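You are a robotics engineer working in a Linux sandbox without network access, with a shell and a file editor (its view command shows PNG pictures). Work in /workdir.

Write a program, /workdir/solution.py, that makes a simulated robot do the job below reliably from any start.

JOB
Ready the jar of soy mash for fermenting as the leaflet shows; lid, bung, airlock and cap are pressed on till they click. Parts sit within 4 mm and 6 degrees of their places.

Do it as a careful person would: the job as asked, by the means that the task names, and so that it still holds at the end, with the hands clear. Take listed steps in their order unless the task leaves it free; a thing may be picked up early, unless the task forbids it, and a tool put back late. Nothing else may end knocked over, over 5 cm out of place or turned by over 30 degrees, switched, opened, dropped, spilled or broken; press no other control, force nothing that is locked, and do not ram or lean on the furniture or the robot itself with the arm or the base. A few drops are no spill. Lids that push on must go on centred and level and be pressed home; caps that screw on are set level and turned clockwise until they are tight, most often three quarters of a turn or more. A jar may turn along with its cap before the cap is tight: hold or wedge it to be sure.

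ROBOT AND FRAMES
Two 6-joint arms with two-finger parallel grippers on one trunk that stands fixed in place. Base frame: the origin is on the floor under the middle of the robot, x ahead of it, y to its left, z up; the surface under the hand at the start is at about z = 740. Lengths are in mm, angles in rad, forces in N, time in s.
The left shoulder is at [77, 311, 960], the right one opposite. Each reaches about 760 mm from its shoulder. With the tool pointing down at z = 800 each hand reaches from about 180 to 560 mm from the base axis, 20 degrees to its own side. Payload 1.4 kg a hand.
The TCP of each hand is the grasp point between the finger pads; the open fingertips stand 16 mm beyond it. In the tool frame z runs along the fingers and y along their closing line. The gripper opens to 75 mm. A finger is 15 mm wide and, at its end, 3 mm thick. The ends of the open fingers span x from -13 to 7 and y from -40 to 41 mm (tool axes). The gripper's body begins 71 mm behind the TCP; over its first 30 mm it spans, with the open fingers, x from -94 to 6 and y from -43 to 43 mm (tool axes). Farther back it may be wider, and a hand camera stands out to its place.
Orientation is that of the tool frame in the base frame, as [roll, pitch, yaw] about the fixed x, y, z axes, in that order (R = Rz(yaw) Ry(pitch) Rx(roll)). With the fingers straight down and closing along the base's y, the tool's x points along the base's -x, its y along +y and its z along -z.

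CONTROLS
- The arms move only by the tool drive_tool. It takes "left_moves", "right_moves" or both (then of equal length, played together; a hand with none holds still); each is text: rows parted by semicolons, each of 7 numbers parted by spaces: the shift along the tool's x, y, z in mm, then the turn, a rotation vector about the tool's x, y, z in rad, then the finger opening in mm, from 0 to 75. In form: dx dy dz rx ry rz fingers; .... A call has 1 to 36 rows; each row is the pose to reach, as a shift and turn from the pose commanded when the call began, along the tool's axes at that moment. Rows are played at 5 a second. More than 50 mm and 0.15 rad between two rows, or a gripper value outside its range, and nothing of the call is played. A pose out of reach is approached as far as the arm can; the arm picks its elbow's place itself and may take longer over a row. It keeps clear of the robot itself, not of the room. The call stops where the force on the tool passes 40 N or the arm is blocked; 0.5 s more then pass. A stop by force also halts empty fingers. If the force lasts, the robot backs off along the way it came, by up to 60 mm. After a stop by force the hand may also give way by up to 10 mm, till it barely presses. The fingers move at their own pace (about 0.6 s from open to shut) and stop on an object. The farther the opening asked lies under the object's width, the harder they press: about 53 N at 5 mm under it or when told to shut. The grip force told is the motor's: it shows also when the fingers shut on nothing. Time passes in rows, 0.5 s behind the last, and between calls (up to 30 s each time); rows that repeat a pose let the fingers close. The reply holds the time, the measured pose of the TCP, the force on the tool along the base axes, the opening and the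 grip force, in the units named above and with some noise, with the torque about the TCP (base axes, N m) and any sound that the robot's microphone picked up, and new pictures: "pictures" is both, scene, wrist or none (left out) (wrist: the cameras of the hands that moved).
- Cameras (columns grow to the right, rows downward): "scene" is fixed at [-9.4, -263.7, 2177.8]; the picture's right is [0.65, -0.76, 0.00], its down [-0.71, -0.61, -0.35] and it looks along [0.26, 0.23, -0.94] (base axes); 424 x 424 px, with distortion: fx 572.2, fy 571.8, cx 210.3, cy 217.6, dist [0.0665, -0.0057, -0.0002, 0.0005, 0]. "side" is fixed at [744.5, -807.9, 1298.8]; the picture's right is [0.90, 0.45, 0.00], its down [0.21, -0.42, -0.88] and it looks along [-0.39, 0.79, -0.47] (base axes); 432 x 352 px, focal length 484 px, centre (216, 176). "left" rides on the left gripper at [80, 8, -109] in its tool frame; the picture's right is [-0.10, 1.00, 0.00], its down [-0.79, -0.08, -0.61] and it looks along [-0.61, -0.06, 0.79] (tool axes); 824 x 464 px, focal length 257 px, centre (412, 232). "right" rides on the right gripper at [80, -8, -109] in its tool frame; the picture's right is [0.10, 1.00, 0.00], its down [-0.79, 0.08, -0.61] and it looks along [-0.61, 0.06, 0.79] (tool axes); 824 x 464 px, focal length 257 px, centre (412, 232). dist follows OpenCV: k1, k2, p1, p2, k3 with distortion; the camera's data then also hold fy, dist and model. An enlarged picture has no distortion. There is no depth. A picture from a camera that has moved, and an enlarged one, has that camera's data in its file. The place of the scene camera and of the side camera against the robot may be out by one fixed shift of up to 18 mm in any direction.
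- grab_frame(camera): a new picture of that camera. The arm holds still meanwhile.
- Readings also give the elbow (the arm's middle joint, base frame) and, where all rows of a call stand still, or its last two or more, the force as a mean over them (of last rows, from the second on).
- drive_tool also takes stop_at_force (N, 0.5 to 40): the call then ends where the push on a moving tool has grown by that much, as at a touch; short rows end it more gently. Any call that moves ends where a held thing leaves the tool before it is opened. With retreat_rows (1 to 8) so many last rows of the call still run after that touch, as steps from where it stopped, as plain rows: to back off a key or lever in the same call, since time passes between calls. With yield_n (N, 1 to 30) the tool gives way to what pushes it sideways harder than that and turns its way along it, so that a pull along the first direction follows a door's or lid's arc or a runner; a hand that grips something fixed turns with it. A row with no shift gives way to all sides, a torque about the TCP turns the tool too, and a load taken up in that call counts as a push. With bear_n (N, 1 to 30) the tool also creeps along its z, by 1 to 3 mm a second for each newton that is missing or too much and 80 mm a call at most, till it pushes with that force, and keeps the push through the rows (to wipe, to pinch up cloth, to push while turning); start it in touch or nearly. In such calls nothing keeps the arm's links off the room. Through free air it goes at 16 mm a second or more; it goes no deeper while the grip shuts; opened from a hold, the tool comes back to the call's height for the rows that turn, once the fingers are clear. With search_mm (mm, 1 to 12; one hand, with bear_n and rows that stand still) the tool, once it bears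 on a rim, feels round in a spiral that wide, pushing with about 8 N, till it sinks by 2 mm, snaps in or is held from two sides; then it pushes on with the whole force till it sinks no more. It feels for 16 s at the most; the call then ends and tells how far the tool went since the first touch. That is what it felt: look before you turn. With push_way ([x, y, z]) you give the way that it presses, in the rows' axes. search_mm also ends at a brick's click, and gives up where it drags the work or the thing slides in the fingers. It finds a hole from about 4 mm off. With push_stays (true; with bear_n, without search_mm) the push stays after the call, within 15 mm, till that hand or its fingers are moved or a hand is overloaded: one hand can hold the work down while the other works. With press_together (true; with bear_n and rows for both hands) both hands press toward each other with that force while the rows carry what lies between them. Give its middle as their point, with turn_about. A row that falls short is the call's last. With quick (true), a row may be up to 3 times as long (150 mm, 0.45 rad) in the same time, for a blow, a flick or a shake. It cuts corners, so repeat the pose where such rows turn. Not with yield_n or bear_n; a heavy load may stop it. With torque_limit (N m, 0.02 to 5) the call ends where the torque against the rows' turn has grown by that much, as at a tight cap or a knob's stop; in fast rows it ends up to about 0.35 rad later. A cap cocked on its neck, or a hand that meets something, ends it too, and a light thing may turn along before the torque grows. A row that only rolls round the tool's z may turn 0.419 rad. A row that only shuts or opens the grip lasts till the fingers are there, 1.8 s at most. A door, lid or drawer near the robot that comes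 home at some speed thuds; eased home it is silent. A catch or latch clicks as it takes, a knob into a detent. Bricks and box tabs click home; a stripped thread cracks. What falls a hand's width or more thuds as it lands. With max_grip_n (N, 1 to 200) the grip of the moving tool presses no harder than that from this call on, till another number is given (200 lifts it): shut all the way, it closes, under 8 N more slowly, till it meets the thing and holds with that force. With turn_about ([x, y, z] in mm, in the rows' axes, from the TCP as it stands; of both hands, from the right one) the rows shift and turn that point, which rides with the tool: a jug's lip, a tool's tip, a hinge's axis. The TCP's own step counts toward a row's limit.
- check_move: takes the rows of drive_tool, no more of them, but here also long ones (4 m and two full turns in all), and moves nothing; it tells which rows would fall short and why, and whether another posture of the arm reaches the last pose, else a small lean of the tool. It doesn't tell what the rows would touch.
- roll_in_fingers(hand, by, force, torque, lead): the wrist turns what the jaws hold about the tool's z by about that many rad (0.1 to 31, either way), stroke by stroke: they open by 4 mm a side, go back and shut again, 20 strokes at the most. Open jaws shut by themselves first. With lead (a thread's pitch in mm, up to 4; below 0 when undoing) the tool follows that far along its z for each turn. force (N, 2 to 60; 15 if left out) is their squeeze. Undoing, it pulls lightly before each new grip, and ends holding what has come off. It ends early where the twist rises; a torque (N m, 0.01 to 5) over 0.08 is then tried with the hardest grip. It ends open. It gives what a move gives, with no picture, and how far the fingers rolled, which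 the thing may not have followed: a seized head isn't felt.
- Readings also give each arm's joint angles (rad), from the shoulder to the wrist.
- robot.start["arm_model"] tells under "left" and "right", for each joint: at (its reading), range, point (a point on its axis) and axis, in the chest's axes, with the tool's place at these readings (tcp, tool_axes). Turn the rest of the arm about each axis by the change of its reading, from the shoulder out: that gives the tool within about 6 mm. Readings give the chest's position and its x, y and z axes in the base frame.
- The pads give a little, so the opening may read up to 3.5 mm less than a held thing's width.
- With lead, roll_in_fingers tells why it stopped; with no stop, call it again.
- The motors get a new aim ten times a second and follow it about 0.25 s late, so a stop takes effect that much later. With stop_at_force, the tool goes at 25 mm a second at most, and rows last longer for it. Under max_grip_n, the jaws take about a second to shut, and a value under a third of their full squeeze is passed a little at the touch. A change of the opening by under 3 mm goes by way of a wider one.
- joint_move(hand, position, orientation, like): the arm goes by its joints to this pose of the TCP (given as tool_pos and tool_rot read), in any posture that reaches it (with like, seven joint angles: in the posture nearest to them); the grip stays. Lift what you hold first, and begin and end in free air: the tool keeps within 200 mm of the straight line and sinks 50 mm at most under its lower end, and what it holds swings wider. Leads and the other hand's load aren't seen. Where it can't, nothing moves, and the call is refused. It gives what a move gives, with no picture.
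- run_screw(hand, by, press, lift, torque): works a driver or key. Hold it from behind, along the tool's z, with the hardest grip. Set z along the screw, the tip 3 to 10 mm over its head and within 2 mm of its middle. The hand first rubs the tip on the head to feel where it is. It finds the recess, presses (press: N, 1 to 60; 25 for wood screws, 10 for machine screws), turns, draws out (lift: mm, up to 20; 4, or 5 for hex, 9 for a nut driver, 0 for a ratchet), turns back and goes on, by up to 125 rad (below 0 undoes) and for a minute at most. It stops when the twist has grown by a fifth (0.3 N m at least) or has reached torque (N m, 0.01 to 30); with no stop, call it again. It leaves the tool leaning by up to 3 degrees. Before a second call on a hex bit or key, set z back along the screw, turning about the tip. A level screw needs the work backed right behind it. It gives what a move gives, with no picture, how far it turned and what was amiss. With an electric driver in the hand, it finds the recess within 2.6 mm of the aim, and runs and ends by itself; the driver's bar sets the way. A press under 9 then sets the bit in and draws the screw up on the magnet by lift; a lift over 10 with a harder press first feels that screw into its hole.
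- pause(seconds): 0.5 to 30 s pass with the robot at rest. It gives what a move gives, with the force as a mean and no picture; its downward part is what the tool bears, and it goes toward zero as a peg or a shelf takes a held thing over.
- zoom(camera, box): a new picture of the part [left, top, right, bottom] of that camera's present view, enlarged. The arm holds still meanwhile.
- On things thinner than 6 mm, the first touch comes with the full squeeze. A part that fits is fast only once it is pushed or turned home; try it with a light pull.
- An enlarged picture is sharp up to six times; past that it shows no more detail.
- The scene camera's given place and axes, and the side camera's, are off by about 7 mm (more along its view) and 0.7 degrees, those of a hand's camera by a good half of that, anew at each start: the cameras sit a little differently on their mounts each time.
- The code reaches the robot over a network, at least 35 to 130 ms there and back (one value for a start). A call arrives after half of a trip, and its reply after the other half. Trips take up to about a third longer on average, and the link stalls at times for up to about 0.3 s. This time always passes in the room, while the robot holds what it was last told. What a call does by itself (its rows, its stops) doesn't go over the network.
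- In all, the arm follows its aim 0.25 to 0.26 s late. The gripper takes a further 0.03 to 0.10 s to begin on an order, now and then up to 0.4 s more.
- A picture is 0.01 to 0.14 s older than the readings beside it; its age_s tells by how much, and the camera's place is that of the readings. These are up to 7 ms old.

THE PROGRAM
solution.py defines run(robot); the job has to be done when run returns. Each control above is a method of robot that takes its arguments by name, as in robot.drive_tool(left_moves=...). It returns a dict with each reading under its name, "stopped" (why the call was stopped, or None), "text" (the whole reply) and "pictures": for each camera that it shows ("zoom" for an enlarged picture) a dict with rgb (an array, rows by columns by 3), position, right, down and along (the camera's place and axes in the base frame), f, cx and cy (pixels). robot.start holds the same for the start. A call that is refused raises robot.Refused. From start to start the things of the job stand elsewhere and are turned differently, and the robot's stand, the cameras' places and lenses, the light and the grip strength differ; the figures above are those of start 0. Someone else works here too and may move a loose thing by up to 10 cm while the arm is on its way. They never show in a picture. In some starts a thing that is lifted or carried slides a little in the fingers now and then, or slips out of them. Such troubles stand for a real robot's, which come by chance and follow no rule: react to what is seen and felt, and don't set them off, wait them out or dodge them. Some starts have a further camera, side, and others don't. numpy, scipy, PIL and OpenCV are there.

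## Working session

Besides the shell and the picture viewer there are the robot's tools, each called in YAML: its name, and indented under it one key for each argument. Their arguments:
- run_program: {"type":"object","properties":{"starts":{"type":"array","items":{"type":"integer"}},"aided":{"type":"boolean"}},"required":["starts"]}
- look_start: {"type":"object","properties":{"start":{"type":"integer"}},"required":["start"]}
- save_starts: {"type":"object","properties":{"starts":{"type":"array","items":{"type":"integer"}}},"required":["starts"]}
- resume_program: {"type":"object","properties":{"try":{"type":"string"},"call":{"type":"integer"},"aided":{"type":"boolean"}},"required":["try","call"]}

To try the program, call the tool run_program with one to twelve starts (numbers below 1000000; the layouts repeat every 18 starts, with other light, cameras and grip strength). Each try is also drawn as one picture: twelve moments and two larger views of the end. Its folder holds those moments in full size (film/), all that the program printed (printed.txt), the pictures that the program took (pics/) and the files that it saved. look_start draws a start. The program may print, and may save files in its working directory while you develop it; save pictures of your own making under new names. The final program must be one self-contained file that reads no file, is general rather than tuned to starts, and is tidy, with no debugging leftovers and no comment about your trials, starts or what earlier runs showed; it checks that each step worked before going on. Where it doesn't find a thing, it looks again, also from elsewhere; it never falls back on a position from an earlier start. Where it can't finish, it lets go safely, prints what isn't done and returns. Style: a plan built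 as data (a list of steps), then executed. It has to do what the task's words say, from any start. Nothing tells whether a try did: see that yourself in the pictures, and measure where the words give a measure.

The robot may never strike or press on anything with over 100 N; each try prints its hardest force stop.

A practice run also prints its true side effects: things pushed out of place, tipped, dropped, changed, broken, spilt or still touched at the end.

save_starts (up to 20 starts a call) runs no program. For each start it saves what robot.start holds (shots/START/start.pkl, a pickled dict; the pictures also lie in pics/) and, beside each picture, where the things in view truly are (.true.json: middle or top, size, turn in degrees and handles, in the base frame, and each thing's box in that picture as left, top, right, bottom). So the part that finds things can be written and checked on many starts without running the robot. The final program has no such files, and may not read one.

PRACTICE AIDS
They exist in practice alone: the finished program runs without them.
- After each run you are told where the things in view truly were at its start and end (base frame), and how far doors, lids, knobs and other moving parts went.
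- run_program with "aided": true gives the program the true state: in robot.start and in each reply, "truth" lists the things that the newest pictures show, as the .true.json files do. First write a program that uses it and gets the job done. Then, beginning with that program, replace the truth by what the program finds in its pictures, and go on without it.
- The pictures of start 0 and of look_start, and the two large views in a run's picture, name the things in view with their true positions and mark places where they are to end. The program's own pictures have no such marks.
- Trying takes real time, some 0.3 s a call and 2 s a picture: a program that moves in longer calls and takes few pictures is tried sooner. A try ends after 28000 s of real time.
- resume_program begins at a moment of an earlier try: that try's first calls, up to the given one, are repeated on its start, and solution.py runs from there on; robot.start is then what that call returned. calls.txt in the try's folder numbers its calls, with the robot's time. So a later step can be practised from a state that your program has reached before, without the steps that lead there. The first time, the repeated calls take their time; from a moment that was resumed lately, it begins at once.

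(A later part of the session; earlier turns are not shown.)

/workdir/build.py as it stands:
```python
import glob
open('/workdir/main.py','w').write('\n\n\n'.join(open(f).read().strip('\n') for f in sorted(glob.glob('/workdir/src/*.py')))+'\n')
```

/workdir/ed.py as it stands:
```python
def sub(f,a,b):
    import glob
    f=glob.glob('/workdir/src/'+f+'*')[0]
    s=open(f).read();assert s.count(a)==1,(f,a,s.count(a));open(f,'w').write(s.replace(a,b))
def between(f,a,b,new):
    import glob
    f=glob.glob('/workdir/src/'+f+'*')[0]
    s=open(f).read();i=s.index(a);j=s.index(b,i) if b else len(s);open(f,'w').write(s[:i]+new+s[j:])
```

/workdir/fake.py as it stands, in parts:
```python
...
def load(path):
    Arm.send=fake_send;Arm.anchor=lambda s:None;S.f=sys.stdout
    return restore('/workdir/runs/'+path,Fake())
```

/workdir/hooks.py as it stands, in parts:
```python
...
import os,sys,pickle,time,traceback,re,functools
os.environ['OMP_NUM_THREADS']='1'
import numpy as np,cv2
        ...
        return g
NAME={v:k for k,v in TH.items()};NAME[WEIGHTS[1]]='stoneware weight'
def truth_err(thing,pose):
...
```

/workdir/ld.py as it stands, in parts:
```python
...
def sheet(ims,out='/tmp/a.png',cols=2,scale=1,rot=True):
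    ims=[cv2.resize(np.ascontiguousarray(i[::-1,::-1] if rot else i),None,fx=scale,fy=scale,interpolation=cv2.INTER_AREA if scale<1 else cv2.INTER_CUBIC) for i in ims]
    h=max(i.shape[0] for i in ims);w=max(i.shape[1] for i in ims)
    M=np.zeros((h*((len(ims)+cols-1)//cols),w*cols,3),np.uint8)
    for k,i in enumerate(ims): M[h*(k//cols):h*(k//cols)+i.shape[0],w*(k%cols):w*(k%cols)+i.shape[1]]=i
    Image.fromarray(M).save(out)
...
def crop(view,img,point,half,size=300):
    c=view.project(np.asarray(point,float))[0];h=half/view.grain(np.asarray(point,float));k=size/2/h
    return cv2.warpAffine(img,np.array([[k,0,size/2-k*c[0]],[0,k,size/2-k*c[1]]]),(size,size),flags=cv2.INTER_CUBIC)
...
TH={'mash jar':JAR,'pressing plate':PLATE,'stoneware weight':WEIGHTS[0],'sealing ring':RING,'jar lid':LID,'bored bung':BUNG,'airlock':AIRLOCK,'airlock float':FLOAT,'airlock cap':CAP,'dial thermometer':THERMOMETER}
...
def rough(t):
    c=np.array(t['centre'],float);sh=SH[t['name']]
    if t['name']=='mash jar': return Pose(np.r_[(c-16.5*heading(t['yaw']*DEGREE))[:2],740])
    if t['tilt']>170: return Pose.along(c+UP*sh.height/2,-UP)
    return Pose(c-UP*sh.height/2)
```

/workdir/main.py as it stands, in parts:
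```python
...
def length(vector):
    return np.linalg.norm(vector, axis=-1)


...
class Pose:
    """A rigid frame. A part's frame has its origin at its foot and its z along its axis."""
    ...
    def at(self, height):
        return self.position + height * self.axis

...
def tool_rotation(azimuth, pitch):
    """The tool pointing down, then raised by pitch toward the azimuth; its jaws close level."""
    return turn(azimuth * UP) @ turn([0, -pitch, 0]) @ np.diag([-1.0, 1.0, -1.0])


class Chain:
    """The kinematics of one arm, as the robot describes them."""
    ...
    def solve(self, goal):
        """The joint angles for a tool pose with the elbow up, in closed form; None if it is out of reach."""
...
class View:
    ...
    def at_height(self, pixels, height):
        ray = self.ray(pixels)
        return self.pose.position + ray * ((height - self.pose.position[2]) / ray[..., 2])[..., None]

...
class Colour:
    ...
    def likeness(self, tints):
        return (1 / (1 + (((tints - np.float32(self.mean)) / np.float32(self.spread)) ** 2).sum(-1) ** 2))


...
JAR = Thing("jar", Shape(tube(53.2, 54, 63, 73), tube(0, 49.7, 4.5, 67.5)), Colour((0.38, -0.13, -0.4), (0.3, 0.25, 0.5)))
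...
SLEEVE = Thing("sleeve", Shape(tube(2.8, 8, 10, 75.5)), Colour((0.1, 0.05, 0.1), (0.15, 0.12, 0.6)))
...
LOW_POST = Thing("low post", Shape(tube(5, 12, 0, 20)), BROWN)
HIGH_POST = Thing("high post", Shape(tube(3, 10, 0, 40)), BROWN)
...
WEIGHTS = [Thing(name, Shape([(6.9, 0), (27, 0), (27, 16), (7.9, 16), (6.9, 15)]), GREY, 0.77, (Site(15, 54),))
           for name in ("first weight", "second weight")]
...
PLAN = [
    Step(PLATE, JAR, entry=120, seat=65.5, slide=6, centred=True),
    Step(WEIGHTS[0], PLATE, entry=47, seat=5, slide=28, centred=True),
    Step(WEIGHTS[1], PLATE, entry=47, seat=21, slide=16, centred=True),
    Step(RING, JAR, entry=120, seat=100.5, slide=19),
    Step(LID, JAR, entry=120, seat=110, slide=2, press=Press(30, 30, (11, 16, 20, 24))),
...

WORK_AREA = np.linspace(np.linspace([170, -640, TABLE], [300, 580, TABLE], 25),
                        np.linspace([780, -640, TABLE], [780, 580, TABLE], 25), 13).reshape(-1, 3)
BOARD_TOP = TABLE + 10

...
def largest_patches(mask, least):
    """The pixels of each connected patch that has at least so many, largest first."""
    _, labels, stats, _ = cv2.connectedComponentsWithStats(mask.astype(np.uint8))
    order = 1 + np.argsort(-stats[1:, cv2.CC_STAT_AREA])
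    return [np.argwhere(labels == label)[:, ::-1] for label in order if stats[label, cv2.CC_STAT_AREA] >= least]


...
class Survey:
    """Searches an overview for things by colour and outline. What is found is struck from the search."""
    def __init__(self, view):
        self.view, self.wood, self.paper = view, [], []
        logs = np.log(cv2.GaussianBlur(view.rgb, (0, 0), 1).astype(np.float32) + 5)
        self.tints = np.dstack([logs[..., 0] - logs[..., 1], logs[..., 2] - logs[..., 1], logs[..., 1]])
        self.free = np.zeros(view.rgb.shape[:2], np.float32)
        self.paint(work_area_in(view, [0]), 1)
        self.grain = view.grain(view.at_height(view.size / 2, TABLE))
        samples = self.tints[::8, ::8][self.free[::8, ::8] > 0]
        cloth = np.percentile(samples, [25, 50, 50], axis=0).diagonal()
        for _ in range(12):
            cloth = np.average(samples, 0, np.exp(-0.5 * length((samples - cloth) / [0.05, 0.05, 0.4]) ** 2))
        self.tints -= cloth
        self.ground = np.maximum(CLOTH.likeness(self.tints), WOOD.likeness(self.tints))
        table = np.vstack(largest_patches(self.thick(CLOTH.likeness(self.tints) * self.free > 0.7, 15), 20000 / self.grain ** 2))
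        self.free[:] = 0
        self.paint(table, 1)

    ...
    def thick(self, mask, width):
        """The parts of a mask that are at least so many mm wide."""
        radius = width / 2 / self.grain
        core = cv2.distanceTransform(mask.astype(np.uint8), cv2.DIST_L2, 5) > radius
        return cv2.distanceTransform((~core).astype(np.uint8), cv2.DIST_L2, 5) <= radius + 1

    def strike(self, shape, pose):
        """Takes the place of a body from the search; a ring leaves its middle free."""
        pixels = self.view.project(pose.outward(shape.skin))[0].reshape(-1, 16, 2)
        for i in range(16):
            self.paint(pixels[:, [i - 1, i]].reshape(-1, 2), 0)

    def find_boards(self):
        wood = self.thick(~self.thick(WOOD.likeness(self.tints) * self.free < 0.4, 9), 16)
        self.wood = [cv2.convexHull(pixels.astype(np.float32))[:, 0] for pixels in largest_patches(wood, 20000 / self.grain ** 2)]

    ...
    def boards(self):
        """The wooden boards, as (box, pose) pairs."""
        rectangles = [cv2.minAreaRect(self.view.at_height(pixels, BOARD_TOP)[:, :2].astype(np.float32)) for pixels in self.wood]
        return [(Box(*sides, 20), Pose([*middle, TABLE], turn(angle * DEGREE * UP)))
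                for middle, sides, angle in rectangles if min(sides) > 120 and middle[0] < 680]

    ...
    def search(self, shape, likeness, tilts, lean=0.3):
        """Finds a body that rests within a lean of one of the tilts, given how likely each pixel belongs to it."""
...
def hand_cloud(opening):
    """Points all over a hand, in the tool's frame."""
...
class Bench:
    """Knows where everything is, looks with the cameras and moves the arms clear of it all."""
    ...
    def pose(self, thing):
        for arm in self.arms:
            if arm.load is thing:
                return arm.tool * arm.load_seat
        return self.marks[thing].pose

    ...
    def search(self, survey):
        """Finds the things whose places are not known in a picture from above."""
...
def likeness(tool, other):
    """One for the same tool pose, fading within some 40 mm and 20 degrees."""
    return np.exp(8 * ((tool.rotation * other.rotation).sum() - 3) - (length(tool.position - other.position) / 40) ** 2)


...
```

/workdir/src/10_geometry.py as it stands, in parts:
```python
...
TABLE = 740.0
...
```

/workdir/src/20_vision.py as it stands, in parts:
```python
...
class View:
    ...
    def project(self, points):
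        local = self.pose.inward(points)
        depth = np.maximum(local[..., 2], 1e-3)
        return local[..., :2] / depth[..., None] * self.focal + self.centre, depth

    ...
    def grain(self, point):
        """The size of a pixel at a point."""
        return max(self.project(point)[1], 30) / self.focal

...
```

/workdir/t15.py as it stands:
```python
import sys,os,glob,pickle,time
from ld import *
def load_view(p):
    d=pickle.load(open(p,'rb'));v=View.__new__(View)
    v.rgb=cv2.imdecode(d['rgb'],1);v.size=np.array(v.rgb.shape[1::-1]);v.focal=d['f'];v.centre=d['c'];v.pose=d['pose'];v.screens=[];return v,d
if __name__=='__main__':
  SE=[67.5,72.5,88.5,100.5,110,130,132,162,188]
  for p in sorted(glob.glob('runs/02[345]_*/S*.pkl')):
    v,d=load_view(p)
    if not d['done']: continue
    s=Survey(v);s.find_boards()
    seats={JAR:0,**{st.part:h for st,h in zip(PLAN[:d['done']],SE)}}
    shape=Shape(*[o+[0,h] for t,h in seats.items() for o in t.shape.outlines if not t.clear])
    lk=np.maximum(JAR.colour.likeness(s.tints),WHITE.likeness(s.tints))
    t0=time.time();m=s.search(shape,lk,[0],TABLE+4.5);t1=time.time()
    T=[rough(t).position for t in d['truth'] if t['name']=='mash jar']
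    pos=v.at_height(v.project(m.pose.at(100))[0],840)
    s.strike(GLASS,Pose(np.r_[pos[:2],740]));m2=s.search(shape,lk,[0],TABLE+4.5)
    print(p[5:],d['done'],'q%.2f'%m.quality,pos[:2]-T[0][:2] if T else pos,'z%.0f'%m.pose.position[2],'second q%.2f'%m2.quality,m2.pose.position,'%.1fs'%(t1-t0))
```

```bash
cd /workdir; cat > sb.py <<'E'
"""offline survey benchmark"""
import os;os.environ['OMP_NUM_THREADS']='1'
from t15 import *
import main,multiprocessing as mp
cv2.setNumThreads(1)
class Cal:
    def add(s,*a): pass
    def adjust(s): pass
class FakeArm:
    def __init__(s,start,side):
        s.chain=Chain(start,side);o=1 if side=='left' else -1
        s.tool=Pose([280,450*o,990],tool_rotation(0,0));s.true_joints=s.chain.solve(s.tool);s.load=None;s.width=s.opening=75;s.cloud=hand_cloud(75)
NAME={v:k for k,v in TH.items()};NAME[WEIGHTS[1]]='stoneware weight'
def one(p,keep=False):
    v,d=load_view(p)
    if v.pose.position[2]<1500: return None
    ck=sorted(glob.glob(os.path.dirname(p)+'/ck*.pkl'))
    if not ck: return None
    start=pickle.load(open(ck[0],'rb'))[2];T=start['truth']
    b=Bench.__new__(Bench);b.arms=[FakeArm(start,s) for s in('left','right')];b.calibration=Cal();b.marks={};b.done=PLAN[:d['done']];b.suspect=None;b.suspects=[];b.fixtures=[]
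    t0=time.time();b.overview=Survey(v)
    if hasattr(b,'strike_arms'): b.strike_arms(b.overview,b.arms)
    b.overview.find_boards();b.search(b.overview);out=[]
    for th in [JAR]+[s.part for s in PLAN[d['done']:]]:
        C=[rough(t).at(th.shape.height/2) if th is JAR else np.array(t['centre']) for t in T if t['name']==NAME[th]]
        if th not in b.marks: out.append('-'+th.name[-6:]);continue
        c=b.pose(th).at(th.shape.height/2);e=min(length((c-x)[:2]) for x in C) if C else 0
        if e>45: out.append('?%s%s'%(th.name[-6:],c[:2].round().astype(int).tolist()))
    for t in T:
        if 'board' in t['name']:
            bs=[(length((f.position-t['centre'])[:2]),bx) for bx,f in b.overview.boards()];e,bx=min(bs,key=lambda x:x[0],default=(999,None))
            if e>45 or abs(np.sort(2*bx.half[:2])-np.sort(t['size'][:2])).max()>15: out.append('B%s%s'%(t['name'][0],'' if e>100 else (np.sort(2*bx.half[:2])-np.sort(t['size'][:2])).round().astype(int).tolist()))
    for th in SLEEVE,HIGH_POST,LOW_POST:
        if th not in b.marks: out.append('-'+th.name)
    if not b.overview.paper: out.append('-leaflet')
    if keep: return b,out
    return p[5:-4].replace('_start','_'),d['done'],out,time.time()-t0
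if __name__=='__main__':
    P=[p for p in sorted(glob.glob('runs/*/S*.pkl')) if len(sys.argv)<2 or any(a in p for a in sys.argv[1:])]
    seen={};Q=[]
    for p in P:
        k=os.path.dirname(p);seen[k]=seen.get(k,0)+1
        if seen[k]<=3: Q.append(p)
    R=[r for r in mp.Pool(2).map(one,Q,1) if r]
    for r in R:
        if r[2]: print(r[0],r[1],*r[2])
    print(len(R),'mean time %.1f'%np.mean([r[3] for r in R]))
E
grep -n "class Box" -A12 src/10_geometry.py; python3 -c "
import pickle;s=pickle.load(open('runs/059_start212/ck0.pkl','rb'))[2]
print([t for t in s['truth'] if 'board' in t['name']])"; time python3 sb.py 059_start212
```

```text
[{'name': 'airlock board', 'centre': [533.0, -210.0, 765.0], 'size': [280.0, 190.0, 50.0], 'yaw': -90.0, 'tilt': 0, 'foot_top_z': [740.0, 790.0]}, {'name': 'weight board', 'centre': [533.0, 290.0, 745.0], 'size': [280.0, 190.0, 10.0], 'yaw': -90.0, 'tilt': 0, 'foot_top_z': [740.0, 750.0]}]
059_212/S001 0 ?ometer[294, -467] Bw
059_212/S088 9 ?ometer[290, -486] Ba[-35, -90] Bw
2 mean time 6.2
real	0m8.922s
user	0m12.412s
sys	0m0.468s
```

```bash
cd /workdir; time python3 sb.py > /tmp/sb0.txt; cat /tmp/sb0.txt
```

```text
023_116/S001 0 -float
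023_116/S049 2 -weight -float
023_116/S072 3 -float
025_126/S001 0 Bw[93, 43] -leaflet
025_126/S040 3 ?g ring[437, 119] -leaflet
025_126/S042 3 ?g ring[436, 122] -leaflet
025_127/S110 7 -float
025_127/S111 7 -float
025_128/S063 4 ?lid[681, -55]
025_128/S103 7 ?float[292, 171]
025_129/S001 0 ?ometer[622, -281]
025_129/S078 7 ?float[527, -28]
025_129/S092 7 -float ?ometer[630, -283]
025_132/S090 7 -float
025_132/S091 7 -float
025_134/S045 2 ?weight[453, -352] -irlock
034_144/S175 8 -cap -sleeve
034_145/S143 8 ?cap[244, -589]
034_149/S159 8 -cap
034_149/S220 9 ?ometer[273, -498]
034_151/S170 8 ?cap[490, -234]
034_151/S181 8 ?cap[276, -500]
034_152/S136 8 ?cap[565, -60]
034_152/S137 8 ?cap[565, -60]
037_181/S084 8 -cap
037_183/S001 0 ?ometer[635, -278]
037_183/S102 9 ?ometer[630, -282]
037_183/S109 9 ?ometer[391, -475]
037_188/S001 0 ?bung[481, -611]
037_194/S050 5 ?bung[379, -225]
045_181/S038 3 ?g ring[553, 190]
045_183/S001 0 ?ometer[635, -278]
045_190/S022 1 ?weight[499, 348]
047_180/S036 3 ?g ring[456, 119]
057_199/S065 6 ?irlock[461, -402]
059_206/S093 9 ?ometer[414, -583]
059_206/S095 9 ?ometer[408, -576]
059_209/S001 0 -leaflet
059_210/S001 0 ?bung[245, -554]
059_210/S057 5 ?bung[485, -495]
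059_210/S059 5 ?bung[483, -494]
059_212/S001 0 ?ometer[294, -467] Bw
059_212/S088 9 ?ometer[290, -486] Ba[-35, -90] Bw
101 mean time 6.2
real	5m14.348s
user	10m16.449s
sys	0m1.768s
```

```bash
cd /workdir; sed -n 1,40p ld.py | grep -n "def " ; cat > t39.py <<'E'
from sb import *
ims=[]
for p,n in [('023_start116/S001','airlock float'),('025_start129/S001','dial thermometer'),('037_start188/S001','bored bung'),('059_start210/S001','bored bung'),('059_start210/S057','bored bung'),('025_start134/S045','airlock'),('037_start181/S084','airlock cap'),('034_start145/S143','airlock cap'),('034_start149/S220','dial thermometer'),('037_start183/S109','dial thermometer')]:
    v,d=load_view('runs/'+p+'.pkl');start=pickle.load(open(sorted(glob.glob('runs/'+p.split('/')[0]+'/ck*.pkl'))[0],'rb'))[2]
    t=[t for t in start['truth'] if t['name']==n][0];print(p,t['centre'],t['tilt'])
    ims.append(crop(v,v.rgb,np.array(t['centre']),80,240))
sheet(ims,cols=5,rot=False)
E
python3 t39.py; grep -n "def sheet" -A8 ld.py
```

```text
6:def log(run): return pickle.load(open(glob.glob(f'/workdir/runs/{run}*/log.pkl')[0],'rb'))
7:def sheet(ims,out='/tmp/a.png',cols=2,scale=1,rot=True):
13:def draw(view,pairs,img=None,col=(255,0,255),sp=5):
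19:def crop(view,img,point,half,size=300):
25:def rough(t):
023_start116/S001 [411.0, -527.0, 754.0] 0
025_start129/S001 [623.0, -342.0, 766.0] 90
037_start188/S001 [467.0, -532.0, 751.0] 0
059_start210/S001 [443.0, -441.0, 751.0] 0
059_start210/S057 [443.0, -441.0, 751.0] 0
025_start134/S045 [433.0, -342.0, 783.0] 0
037_start181/S084 [649.0, -425.0, 747.0] 0
034_start145/S143 [649.0, -425.0, 747.0] 0
034_start149/S220 [653.0, -374.0, 750.0] 76
037_start183/S109 [623.0, -342.0, 766.0] 90
7:def sheet(ims,out='/tmp/a.png',cols=2,scale=1,rot=True):
8-    ims=[cv2.resize(np.ascontiguousarray(i[::-1,::-1] if rot else i),None,fx=scale,fy=scale,interpolation=cv2.INTER_AREA if scale<1 else cv2.INTER_CUBIC) for i in ims]
9-    h=max(i.shape[0] for i in ims);w=max(i.shape[1] for i in ims)
10-    M=np.zeros((h*((len(ims)+cols-1)//cols),w*cols,3),np.uint8)
11-    for k,i in enumerate(ims): M[h*(k//cols):h*(k//cols)+i.shape[0],w*(k%cols):w*(k%cols)+i.shape[1]]=i
12-    Image.fromarray(M).save(out)
13-def draw(view,pairs,img=None,col=(255,0,255),sp=5):
14-    img=view.rgb.copy() if img is None else img
15-    for shape,pose in pairs:
```

View /tmp/a.png

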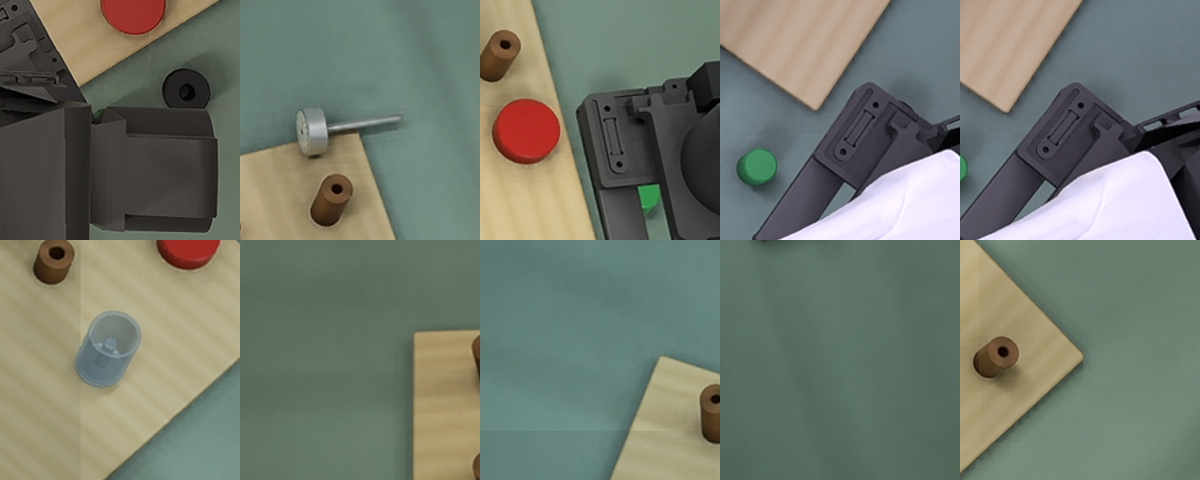

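```bash
cd /workdir; cat > t40.py <<'E'
from sb import *
P=[];ims=[]
for f in sorted(glob.glob('runs/*/ck0.pkl')):
    s=pickle.load(open(f,'rb'))[2];P.append(s['pictures']['scene']['position']);ims.append(s['pictures']['scene']['rgb'])
    if 'side' in s['pictures']: side=s['pictures']['side']['rgb']
P=np.array(P);print(len(P),P.min(0),P.max(0))
sheet(ims[-5:]+[side],cols=3,rot=False)
E
python3 t40.py
```

```text
53 [ -86.8 -308.  1796.2] [ 566.3  302.7 2227. ]
```

View /tmp/a.png

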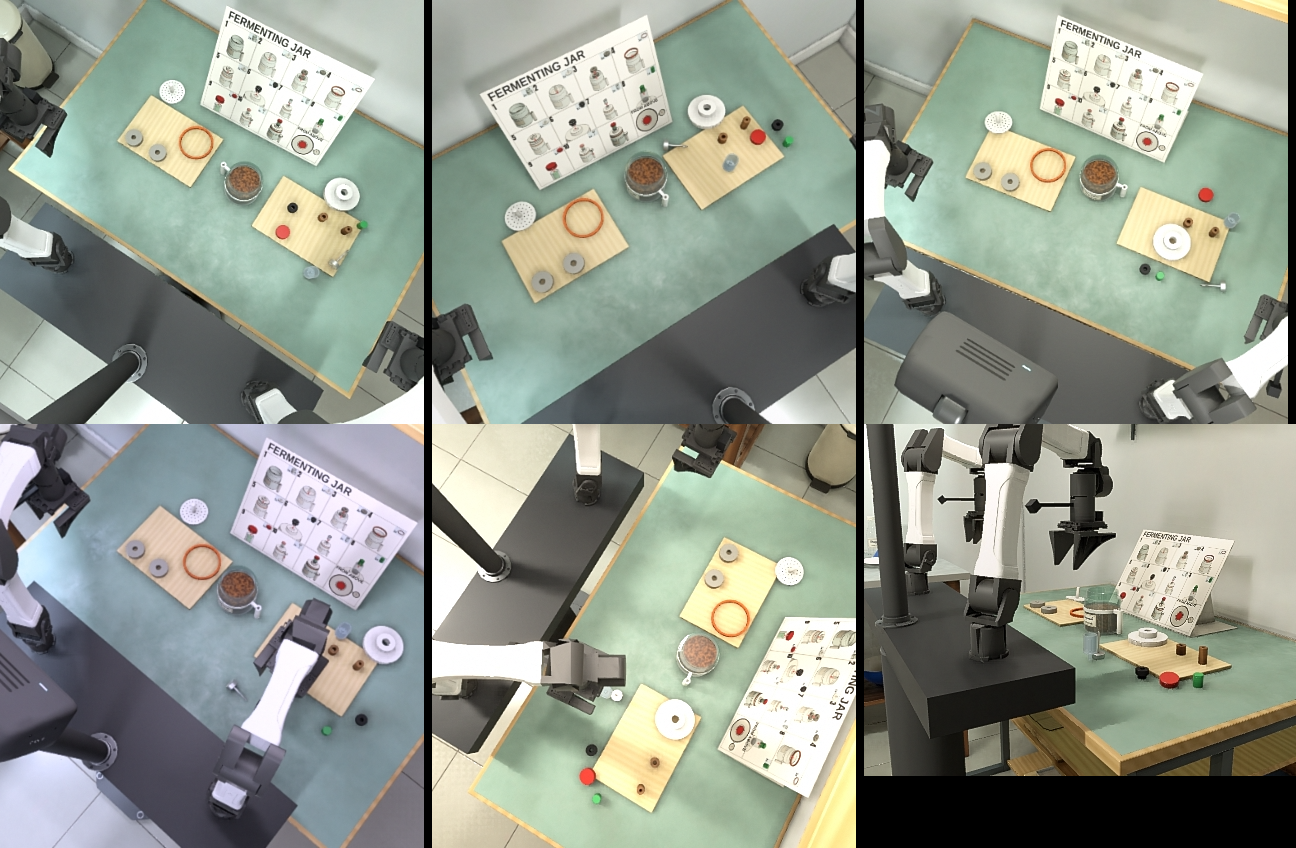

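```bash
cd /workdir; cat > t40.py <<'E'
from sb import *
for k in range(18):
    s=pickle.load(open(f'shots/{k}/start.pkl','rb'));import json
    T=json.load(open(glob.glob(f'shots/{k}/pics/*scene*.true.json')[0]));T=T if isinstance(T,list) else T.get('things',T)
    b=[t for t in T if t['name']=='weight board'][0]
    print(k,np.round(s['left_tool_pos']),np.round(s['right_tool_pos']),b.get('centre',b.get('middle')),b.get('yaw',b.get('turn')))
for p in sorted(glob.glob('runs/05[79]*/S001.pkl')):
    v,d=load_view(p);s=Survey(v);m=s.thick(CLOTH.likeness(s.tints)>0.7,15);px=largest_patches(m,1000)[0];P=v.at_height(px[::7],740)
    print(p[5:17],'y',P[:,1].min().round(),P[:,1].max().round(),'near x',[P[abs(P[:,1]-y)<20,0].min().round() if (abs(P[:,1]-y)<20).any() else None for y in(-600,-300,0,300,500)])
E
python3 t40.py 2>&1 | sed 's/np.float64//g'
```

```text
0 [269. 459. 990.] [ 257. -467.  990.] [480.0, 321.0, 745.0] -91.0
1 [285. 424. 987.] [ 232. -494.  989.] [533.0, 190.0, 745.0] -90.0
2 [295. 154. 991.] [ 272. -455.  992.] [483.0, 290.0, 745.0] -90.0
3 [269. 453. 988.] [ 289. -167. 1029.] [533.0, 290.0, 745.0] -90.0
4 [284. 429. 988.] [ 325. -224.  991.] [533.0, 190.0, 745.0] -90.0
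5 [261.  78. 992.] [ 234. -500.  991.] [483.0, 240.0, 745.0] -90.0
6 [288. 419. 990.] [ 228. -498.  990.] [483.0, 240.0, 745.0] -90.0
7 [265. 463. 990.] [ 265. -464.  990.] [533.0, 290.0, 745.0] -90.0
8 [303. 388. 990.] [ 316. -236.  992.] [483.0, 140.0, 745.0] -90.0
9 [269. 458. 990.] [ 257. -468.  990.] [527.0, 271.0, 745.0] -89.0
10 [257. 472. 990.] [ 268. -454.  989.] [483.0, 290.0, 745.0] -90.0
11 [268. 459. 988.] [ 260. -468.  989.] [526.0, 283.0, 745.0] -90.0
12 [312. 117. 991.] [ 297. -151.  990.] [483.0, 240.0, 745.0] -90.0
13 [268. 454. 988.] [ 258. -470.  990.] [533.0, 290.0, 745.0] -90.0
14 [271. 456. 989.] [ 308. -126.  990.] [533.0, 290.0, 745.0] -90.0
15 [277. 447. 991.] [ 292. -160.  991.] [483.0, 240.0, 745.0] -90.0
16 [314. 110. 992.] [ 256. -468. 1023.] [533.0, 290.0, 745.0] -90.0
17 [270. 450. 988.] [ 255. -474.  989.] [483.0, 290.0, 745.0] -90.0
057_start193 y -525.0 647.0 near x [None, (193.0), (192.0), (193.0), (232.0)]
057_start195 y -593.0 587.0 near x [(134.0), (154.0), (156.0), (157.0), (319.0)]
057_start196 y -550.0 633.0 near x [None, (206.0), (204.0), (231.0), (356.0)]
057_start197 y -552.0 624.0 near x [None, (193.0), (193.0), (193.0), (307.0)]
057_start199 y -616.0 564.0 near x [(398.0), (190.0), (189.0), (204.0), (403.0)]
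057_start208 y -560.0 630.0 near x [None, (155.0), (152.0), (149.0), (297.0)]
059_start198 y -535.0 644.0 near x [None, (158.0), (187.0), (157.0), (295.0)]
059_start201 y -537.0 636.0 near x [None, (185.0), (185.0), (192.0), (260.0)]
059_start203 y -585.0 600.0 near x [(374.0), (156.0), (156.0), (162.0), (344.0)]
059_start205 y -535.0 652.0 near x [None, (194.0), (194.0), (193.0), (294.0)]
059_start206 y -687.0 498.0 near x [(150.0), (146.0), (147.0), (159.0), (424.0)]
059_start209 y -525.0 660.0 near x [None, (203.0), (199.0), (197.0), (321.0)]
059_start210 y -583.0 571.0 near x [(589.0), (189.0), (192.0), (193.0), (383.0)]
059_start212 y -517.0 669.0 near x [None, (198.0), (195.0), (194.0), (249.0)]
```

```bash
cd /workdir; cp -r src old/src_1520; cat > /tmp/e.py <<'E'
from ed import *
between('40','WORK_AREA = np','BOARD_TOP =','''WORK_AREA = np.array(list(itertools.product(np.linspace(160, 780, 14), np.linspace(-720, 680, 29), [TABLE])))
''')
sub('40','''        self.grain = view.grain(view.at_height(view.size / 2, TABLE))
''','''        self.grain = view.grain(view.at_height(view.size / 2, TABLE))
        grid = (np.mgrid[:16, :16].T + 0.5) * view.size / 16
        depths = view.project(view.at_height(grid.reshape(-1, 2), TABLE))[1].reshape(16, 16)
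        self.grains = cv2.resize(np.float32(abs(depths) / view.focal).clip(max=2 * self.grain), view.size.tolist())
''')
sub('40','''        table = np.vstack(''','''        self.smooth = cv2.morphologyEx(logs, cv2.MORPH_GRADIENT, np.ones((3, 3), np.uint8)).max(-1) < 0.05
        table = np.vstack(''')
between('40','        radius = width / 2 / self.grain','    def strike','''        core = cv2.distanceTransform(mask.astype(np.uint8), cv2.DIST_L2, 5) * self.grains > width / 2
        return (cv2.distanceTransform((~core).astype(np.uint8), cv2.DIST_L2, 5) - 1) * self.grains <= width / 2

''')
E
PYTHONPATH=/workdir python3 /tmp/e.py; cat ed.py; python3 build.py; cat src/30_cameras.py | sed -n 1,66p | grep -n "class \|def "; grep -n "class View" -A45 src/20_vision.py; grep -n "def links" -A10 src/10_geometry.py
```

```text
def sub(f,a,b):
    import glob
    f=glob.glob('/workdir/src/'+f+'*')[0]
    s=open(f).read();assert s.count(a)==1,(f,a,s.count(a));open(f,'w').write(s.replace(a,b))
def between(f,a,b,new):
    import glob
    f=glob.glob('/workdir/src/'+f+'*')[0]
    s=open(f).read();i=s.index(a);j=s.index(b,i) if b else len(s);open(f,'w').write(s[:i]+new+s[j:])
3:def stated_pose(picture):
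8:class FixedRig:
13:    def __init__(self, picture):
19:    def camera(self, _posture):
24:class ArmRig:
32:    def __init__(self, start, side):
44:    def seat(self):
47:    def errors(self, joints, ways):
52:    def true_joints(self, joints, ways):
55:    def read_joints(self, true_joints, ways):
59:    def camera(self, posture):
128:class View:
129-    """A picture with its camera's best known pose, and the (body, pose) pairs that may hide things in it."""
130-
131-    def __init__(self, picture, rig, posture=None):
132-        self.rgb = np.asarray(picture["rgb"])
133-        self.size = np.array(self.rgb.shape[1::-1])
134-        self.focal = picture["f"]
135-        self.centre = np.array([picture["cx"], picture["cy"]]) - 0.5
136-        self.rig, self.posture = rig, posture
137-        self.values, self.spread = np.zeros(6), rig.UNSTEADINESS
138-        self.pose = rig.camera(posture)[0]
139-        self.screens = []
140-
141-    def project(self, points):
142-        local = self.pose.inward(points)
143-        depth = np.maximum(local[..., 2], 1e-3)
144-        return local[..., :2] / depth[..., None] * self.focal + self.centre, depth
145-
146-    def ray(self, pixels):
147-        """The directions of pixels, scaled to a depth of one."""
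148-        flat = (np.asarray(pixels) - self.centre) / self.focal
149-        return np.concatenate([flat, np.ones_like(flat[..., :1])], -1) @ self.pose.rotation.T
150-
151-    def at_height(self, pixels, height):
152-        ray = self.ray(pixels)
153-        return self.pose.position + ray * ((height - self.pose.position[2]) / ray[..., 2])[..., None]
154-
155-    def grain(self, point):
156-        """The size of a pixel at a point."""
157-        return max(self.project(point)[1], 30) / self.focal
158-
159-    def sample(self, pixels):
160-        grid = pixels.reshape(len(pixels), -1, 2).astype(np.float32)
161-        colours = cv2.remap(self.rgb, grid, None, cv2.INTER_LINEAR, borderMode=cv2.BORDER_REPLICATE)
162-        return colours.reshape(pixels.shape[:-1] + (3,)).astype(np.float32)
163-
164-    def shows(self, points):
165-        pixels, depth = self.project(points)
166-        shown = (pixels > 3).all(1) & (pixels < self.size - 4).all(1) & (depth > 20)
167-        for body, pose in self.screens:
168-            shown[shown] = ~body.hides(pose.inward(self.pose.position), pose.inward(points[shown]))
169-        return shown
170-
171-    def edges(self, shape, pose, spacing):
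172-        """A body's edges in this picture: their points, pixels, normals and weights."""
173-        step = max(spacing * self.grain(pose.at(shape.middle)), shape.radius / 25)
156:    def links(self, joints):
157-        """Points along the arm, from the shoulder to the hand."""
158-        points = self.lay_out(joints)[2][[1, 2, 3, 5]]
159-        return np.linspace(points[:-1], points[1:], 9).reshape(-1, 3)
160-
161-    def inverse(self, goal, joints, low=-np.inf, high=np.inf):
162-        """The joint angles, between some bounds, that come nearest to a tool pose."""
163-        for _ in range(40):
164-            tool, jacobian = self.forward(joints)
165-            jacobian, miss = jacobian * self.WEIGHTS[:, None], tool.step_to(goal) * self.WEIGHTS
166-            pull = jacobian.T @ miss
```

```bash
cd /workdir; sed -i 's/np.float32(abs(depths) \/ view.focal)/np.float32(depths \/ view.focal)/' src/40_survey.py; python3 build.py; cat > t41.py <<'E'
from sb import *
ims=[]
for p in sorted(glob.glob('runs/0[45]*/S001.pkl'))+['runs/059_start212/S093.pkl']:
    v,d=load_view(p);logs = np.log(cv2.GaussianBlur(v.rgb, (0, 0), 1).astype(np.float32) + 5);s=Survey(v)
    g=cv2.morphologyEx(logs, cv2.MORPH_GRADIENT, np.ones((3, 3), np.uint8)).max(-1)[s.free>0];print(p[14:17],(np.percentile(g,[25,50,70])*100).round(1),end='; ')
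for p in '059_start212/S088','059_start209/S001','025_start126/S001','025_start134/S045','059_start212/S093','059_start212/S001':
    v,d=load_view('runs/'+p+'.pkl');s=Survey(v);im=v.rgb.copy();m=s.thick(s.smooth,43);im[m]=im[m]*0.6+[0,0,100];im[~s.smooth]=[255,0,0];ims.append(cv2.resize(im,None,fx=480/max(im.shape),fy=480/max(im.shape),interpolation=cv2.INTER_AREA))
sheet(ims,cols=3,rot=False)
E
python3 t41.py
```

```text
183 [0.8 1.  1.8]; 190 [0.9 1.4 2. ]; 181 [0.9 1.3 2.1]; 182 [1.  1.6 2.5]; 183 [0.8 1.  1.8]; 186 [0.9 1.1 1.9]; 190 [0.8 1.1 2. ]; 192 [0.9 1.1 2.2]; 183 [0.8 1.  1.8]; 180 [0.9 1.  2. ]; 184 [1.2 1.4 2.6]; 185 [0.9 1.1 2. ]; 187 [0.8 1.5 2.2]; 189 [0.8 1.3 1.9]; 191 [0.8 1.5 2.2]; 193 [0.9 1.5 2.1]; 195 [1.  1.3 2.3]; 196 [0.9 1.5 2.2]; 197 [0.8 1.4 2.2]; 199 [0.8 1.  2. ]; 208 [0.9 1.2 2.3]; 198 [0.9 1.  2. ]; 201 [0.8 1.4 2. ]; 203 [0.8 0.9 1.7]; 205 [0.8 1.3 1.9]; 206 [0.8 1.4 2.2]; 209 [0.8 1.4 2.1]; 210 [0.9 1.6 2.6]; 212 [0.7 1.2 1.8]; 212 [0.7 0.9 1.9]; 
```

View /tmp/a.png

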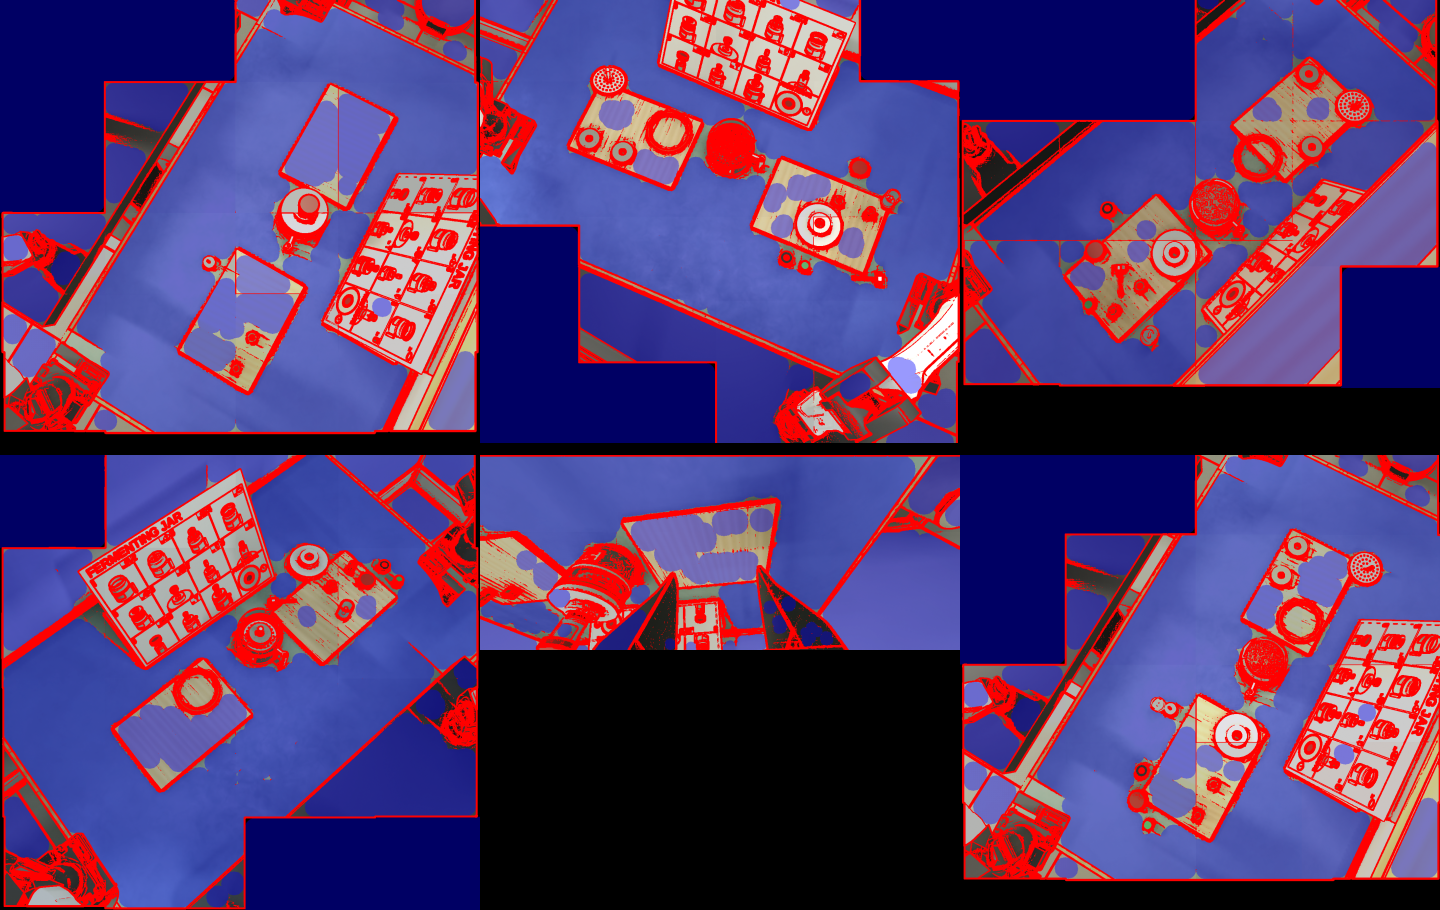

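```bash
cd /workdir; grep -E "vsTruth|fingers 0" runs/059_start212/trace.txt | head -24 | cut -c1-110; cat > t42.py <<'E'
from sb import *
ims=[]
for p in '059_start209/S001','025_start126/S001','059_start212/S001':
    b,out=one('runs/'+p+'.pkl',True);s=b.overview;im=s.view.rgb.copy()
    paper = s.thick(~s.thick(WHITE.likeness(s.tints) * s.free < 0.4, 4), 7)
    for px in largest_patches(paper,2000/s.grain**2):
        P=s.view.at_height(px,740);print(p,round(len(px)*s.grain**2),np.percentile(P[:,0],1).round(),np.ptp(P[:,1]).round())
    im[paper]=im[paper]*0.5+[120,0,0];im[s.free==0]//=2
    for w in s.wood: cv2.polylines(im,[w.astype(np.int32)],True,(0,0,255),4)
    ims.append(cv2.resize(im,None,fx=480/max(im.shape),fy=480/max(im.shape),interpolation=cv2.INTER_AREA))
sheet(ims,cols=3,rot=False)
E
python3 t42.py
```

```text
[38 56]     lid vsTruth [-2.5  1.1 -0.6] tilt 0.1/0.0
[38 56]     jar vsTruth [-4.1  2.1 -2.6] tilt 0.1/0.0
[38 56]     ng plate vsTruth [-6.1  6.9 -7. ] tilt 0.2/9.0
[38 56]     ing ring vsTruth [-3.4  4.2 -8. ] tilt 0.1/0.0
[38 56]     t weight vsTruth [-5.6  5.4 -9.6] tilt 0.1/0.0
[38 56]     d weight vsTruth [-4.8  3.7 -8.5] tilt 0.0/0.0
[38 56]     cap vsTruth [-1.1  0.1  0.2] tilt 8.4/17.0
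[38 56]     float vsTruth [-1.6  0.3  0. ] tilt 0.2/0.0
[38 56]     bung vsTruth [-1.9 -0.3  0.1] tilt 0.0/0.0
[38 56]     airlock vsTruth [-2.2 -0.4 -0.3] tilt 0.0/0.0
[38 56]     rmometer vsTruth [-111.8 -349.2  -23.1] tilt 74.1/180.0
[40 62]        g plate vsTruth [-9.4  4.  -1.1] tilt 8.4/9.0
[42 65]        g plate vsTruth [-9.3  3.7 -1.2] tilt 8.4/9.0
[47 72] fingers 0 -> 10.9 tool [643.3 422.5 791.9] F [-2.3  0.3 -0.1]
[53 93]        jar vsTruth [-4.9  3.2 -2.4] tilt 0.1/0.0
[53 93]        g plate vsTruth [-6.3  3.9  0.2] tilt 0.4/1.0
[60 100]        jar vsTruth [-4.7  2.1 -3.5] tilt 0.1/0.0
[60 100]        g plate vsTruth [-5.7  3.  -1. ] tilt 0.6/1.0
[68 108]        jar vsTruth [-4.8  2.6 -3.8] tilt 0.0/0.0
[68 108]        g plate vsTruth [-5.   2.8 -1.5] tilt 0.2/1.0
[71 110]        jar vsTruth [-4.8  2.7 -3.9] tilt 0.1/0.0
[71 110]        g plate vsTruth [-5.3  2.9 -2.5] tilt 0.2/1.0
[84 128]        g plate vsTruth [-5.9  3.  -2.3] tilt 0.8/0.0
[84 128]        jar vsTruth [-4.6  2.3 -4.3] tilt 0.3/0.0
025_start126/S001 2474 625.0 80.0
059_start212/S001 9553 446.0 136.0
059_start212/S001 8280 498.0 131.0
059_start212/S001 5429 329.0 92.0
059_start212/S001 5261 324.0 112.0
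059_start212/S001 5016 443.0 104.0
059_start212/S001 3794 325.0 90.0
```

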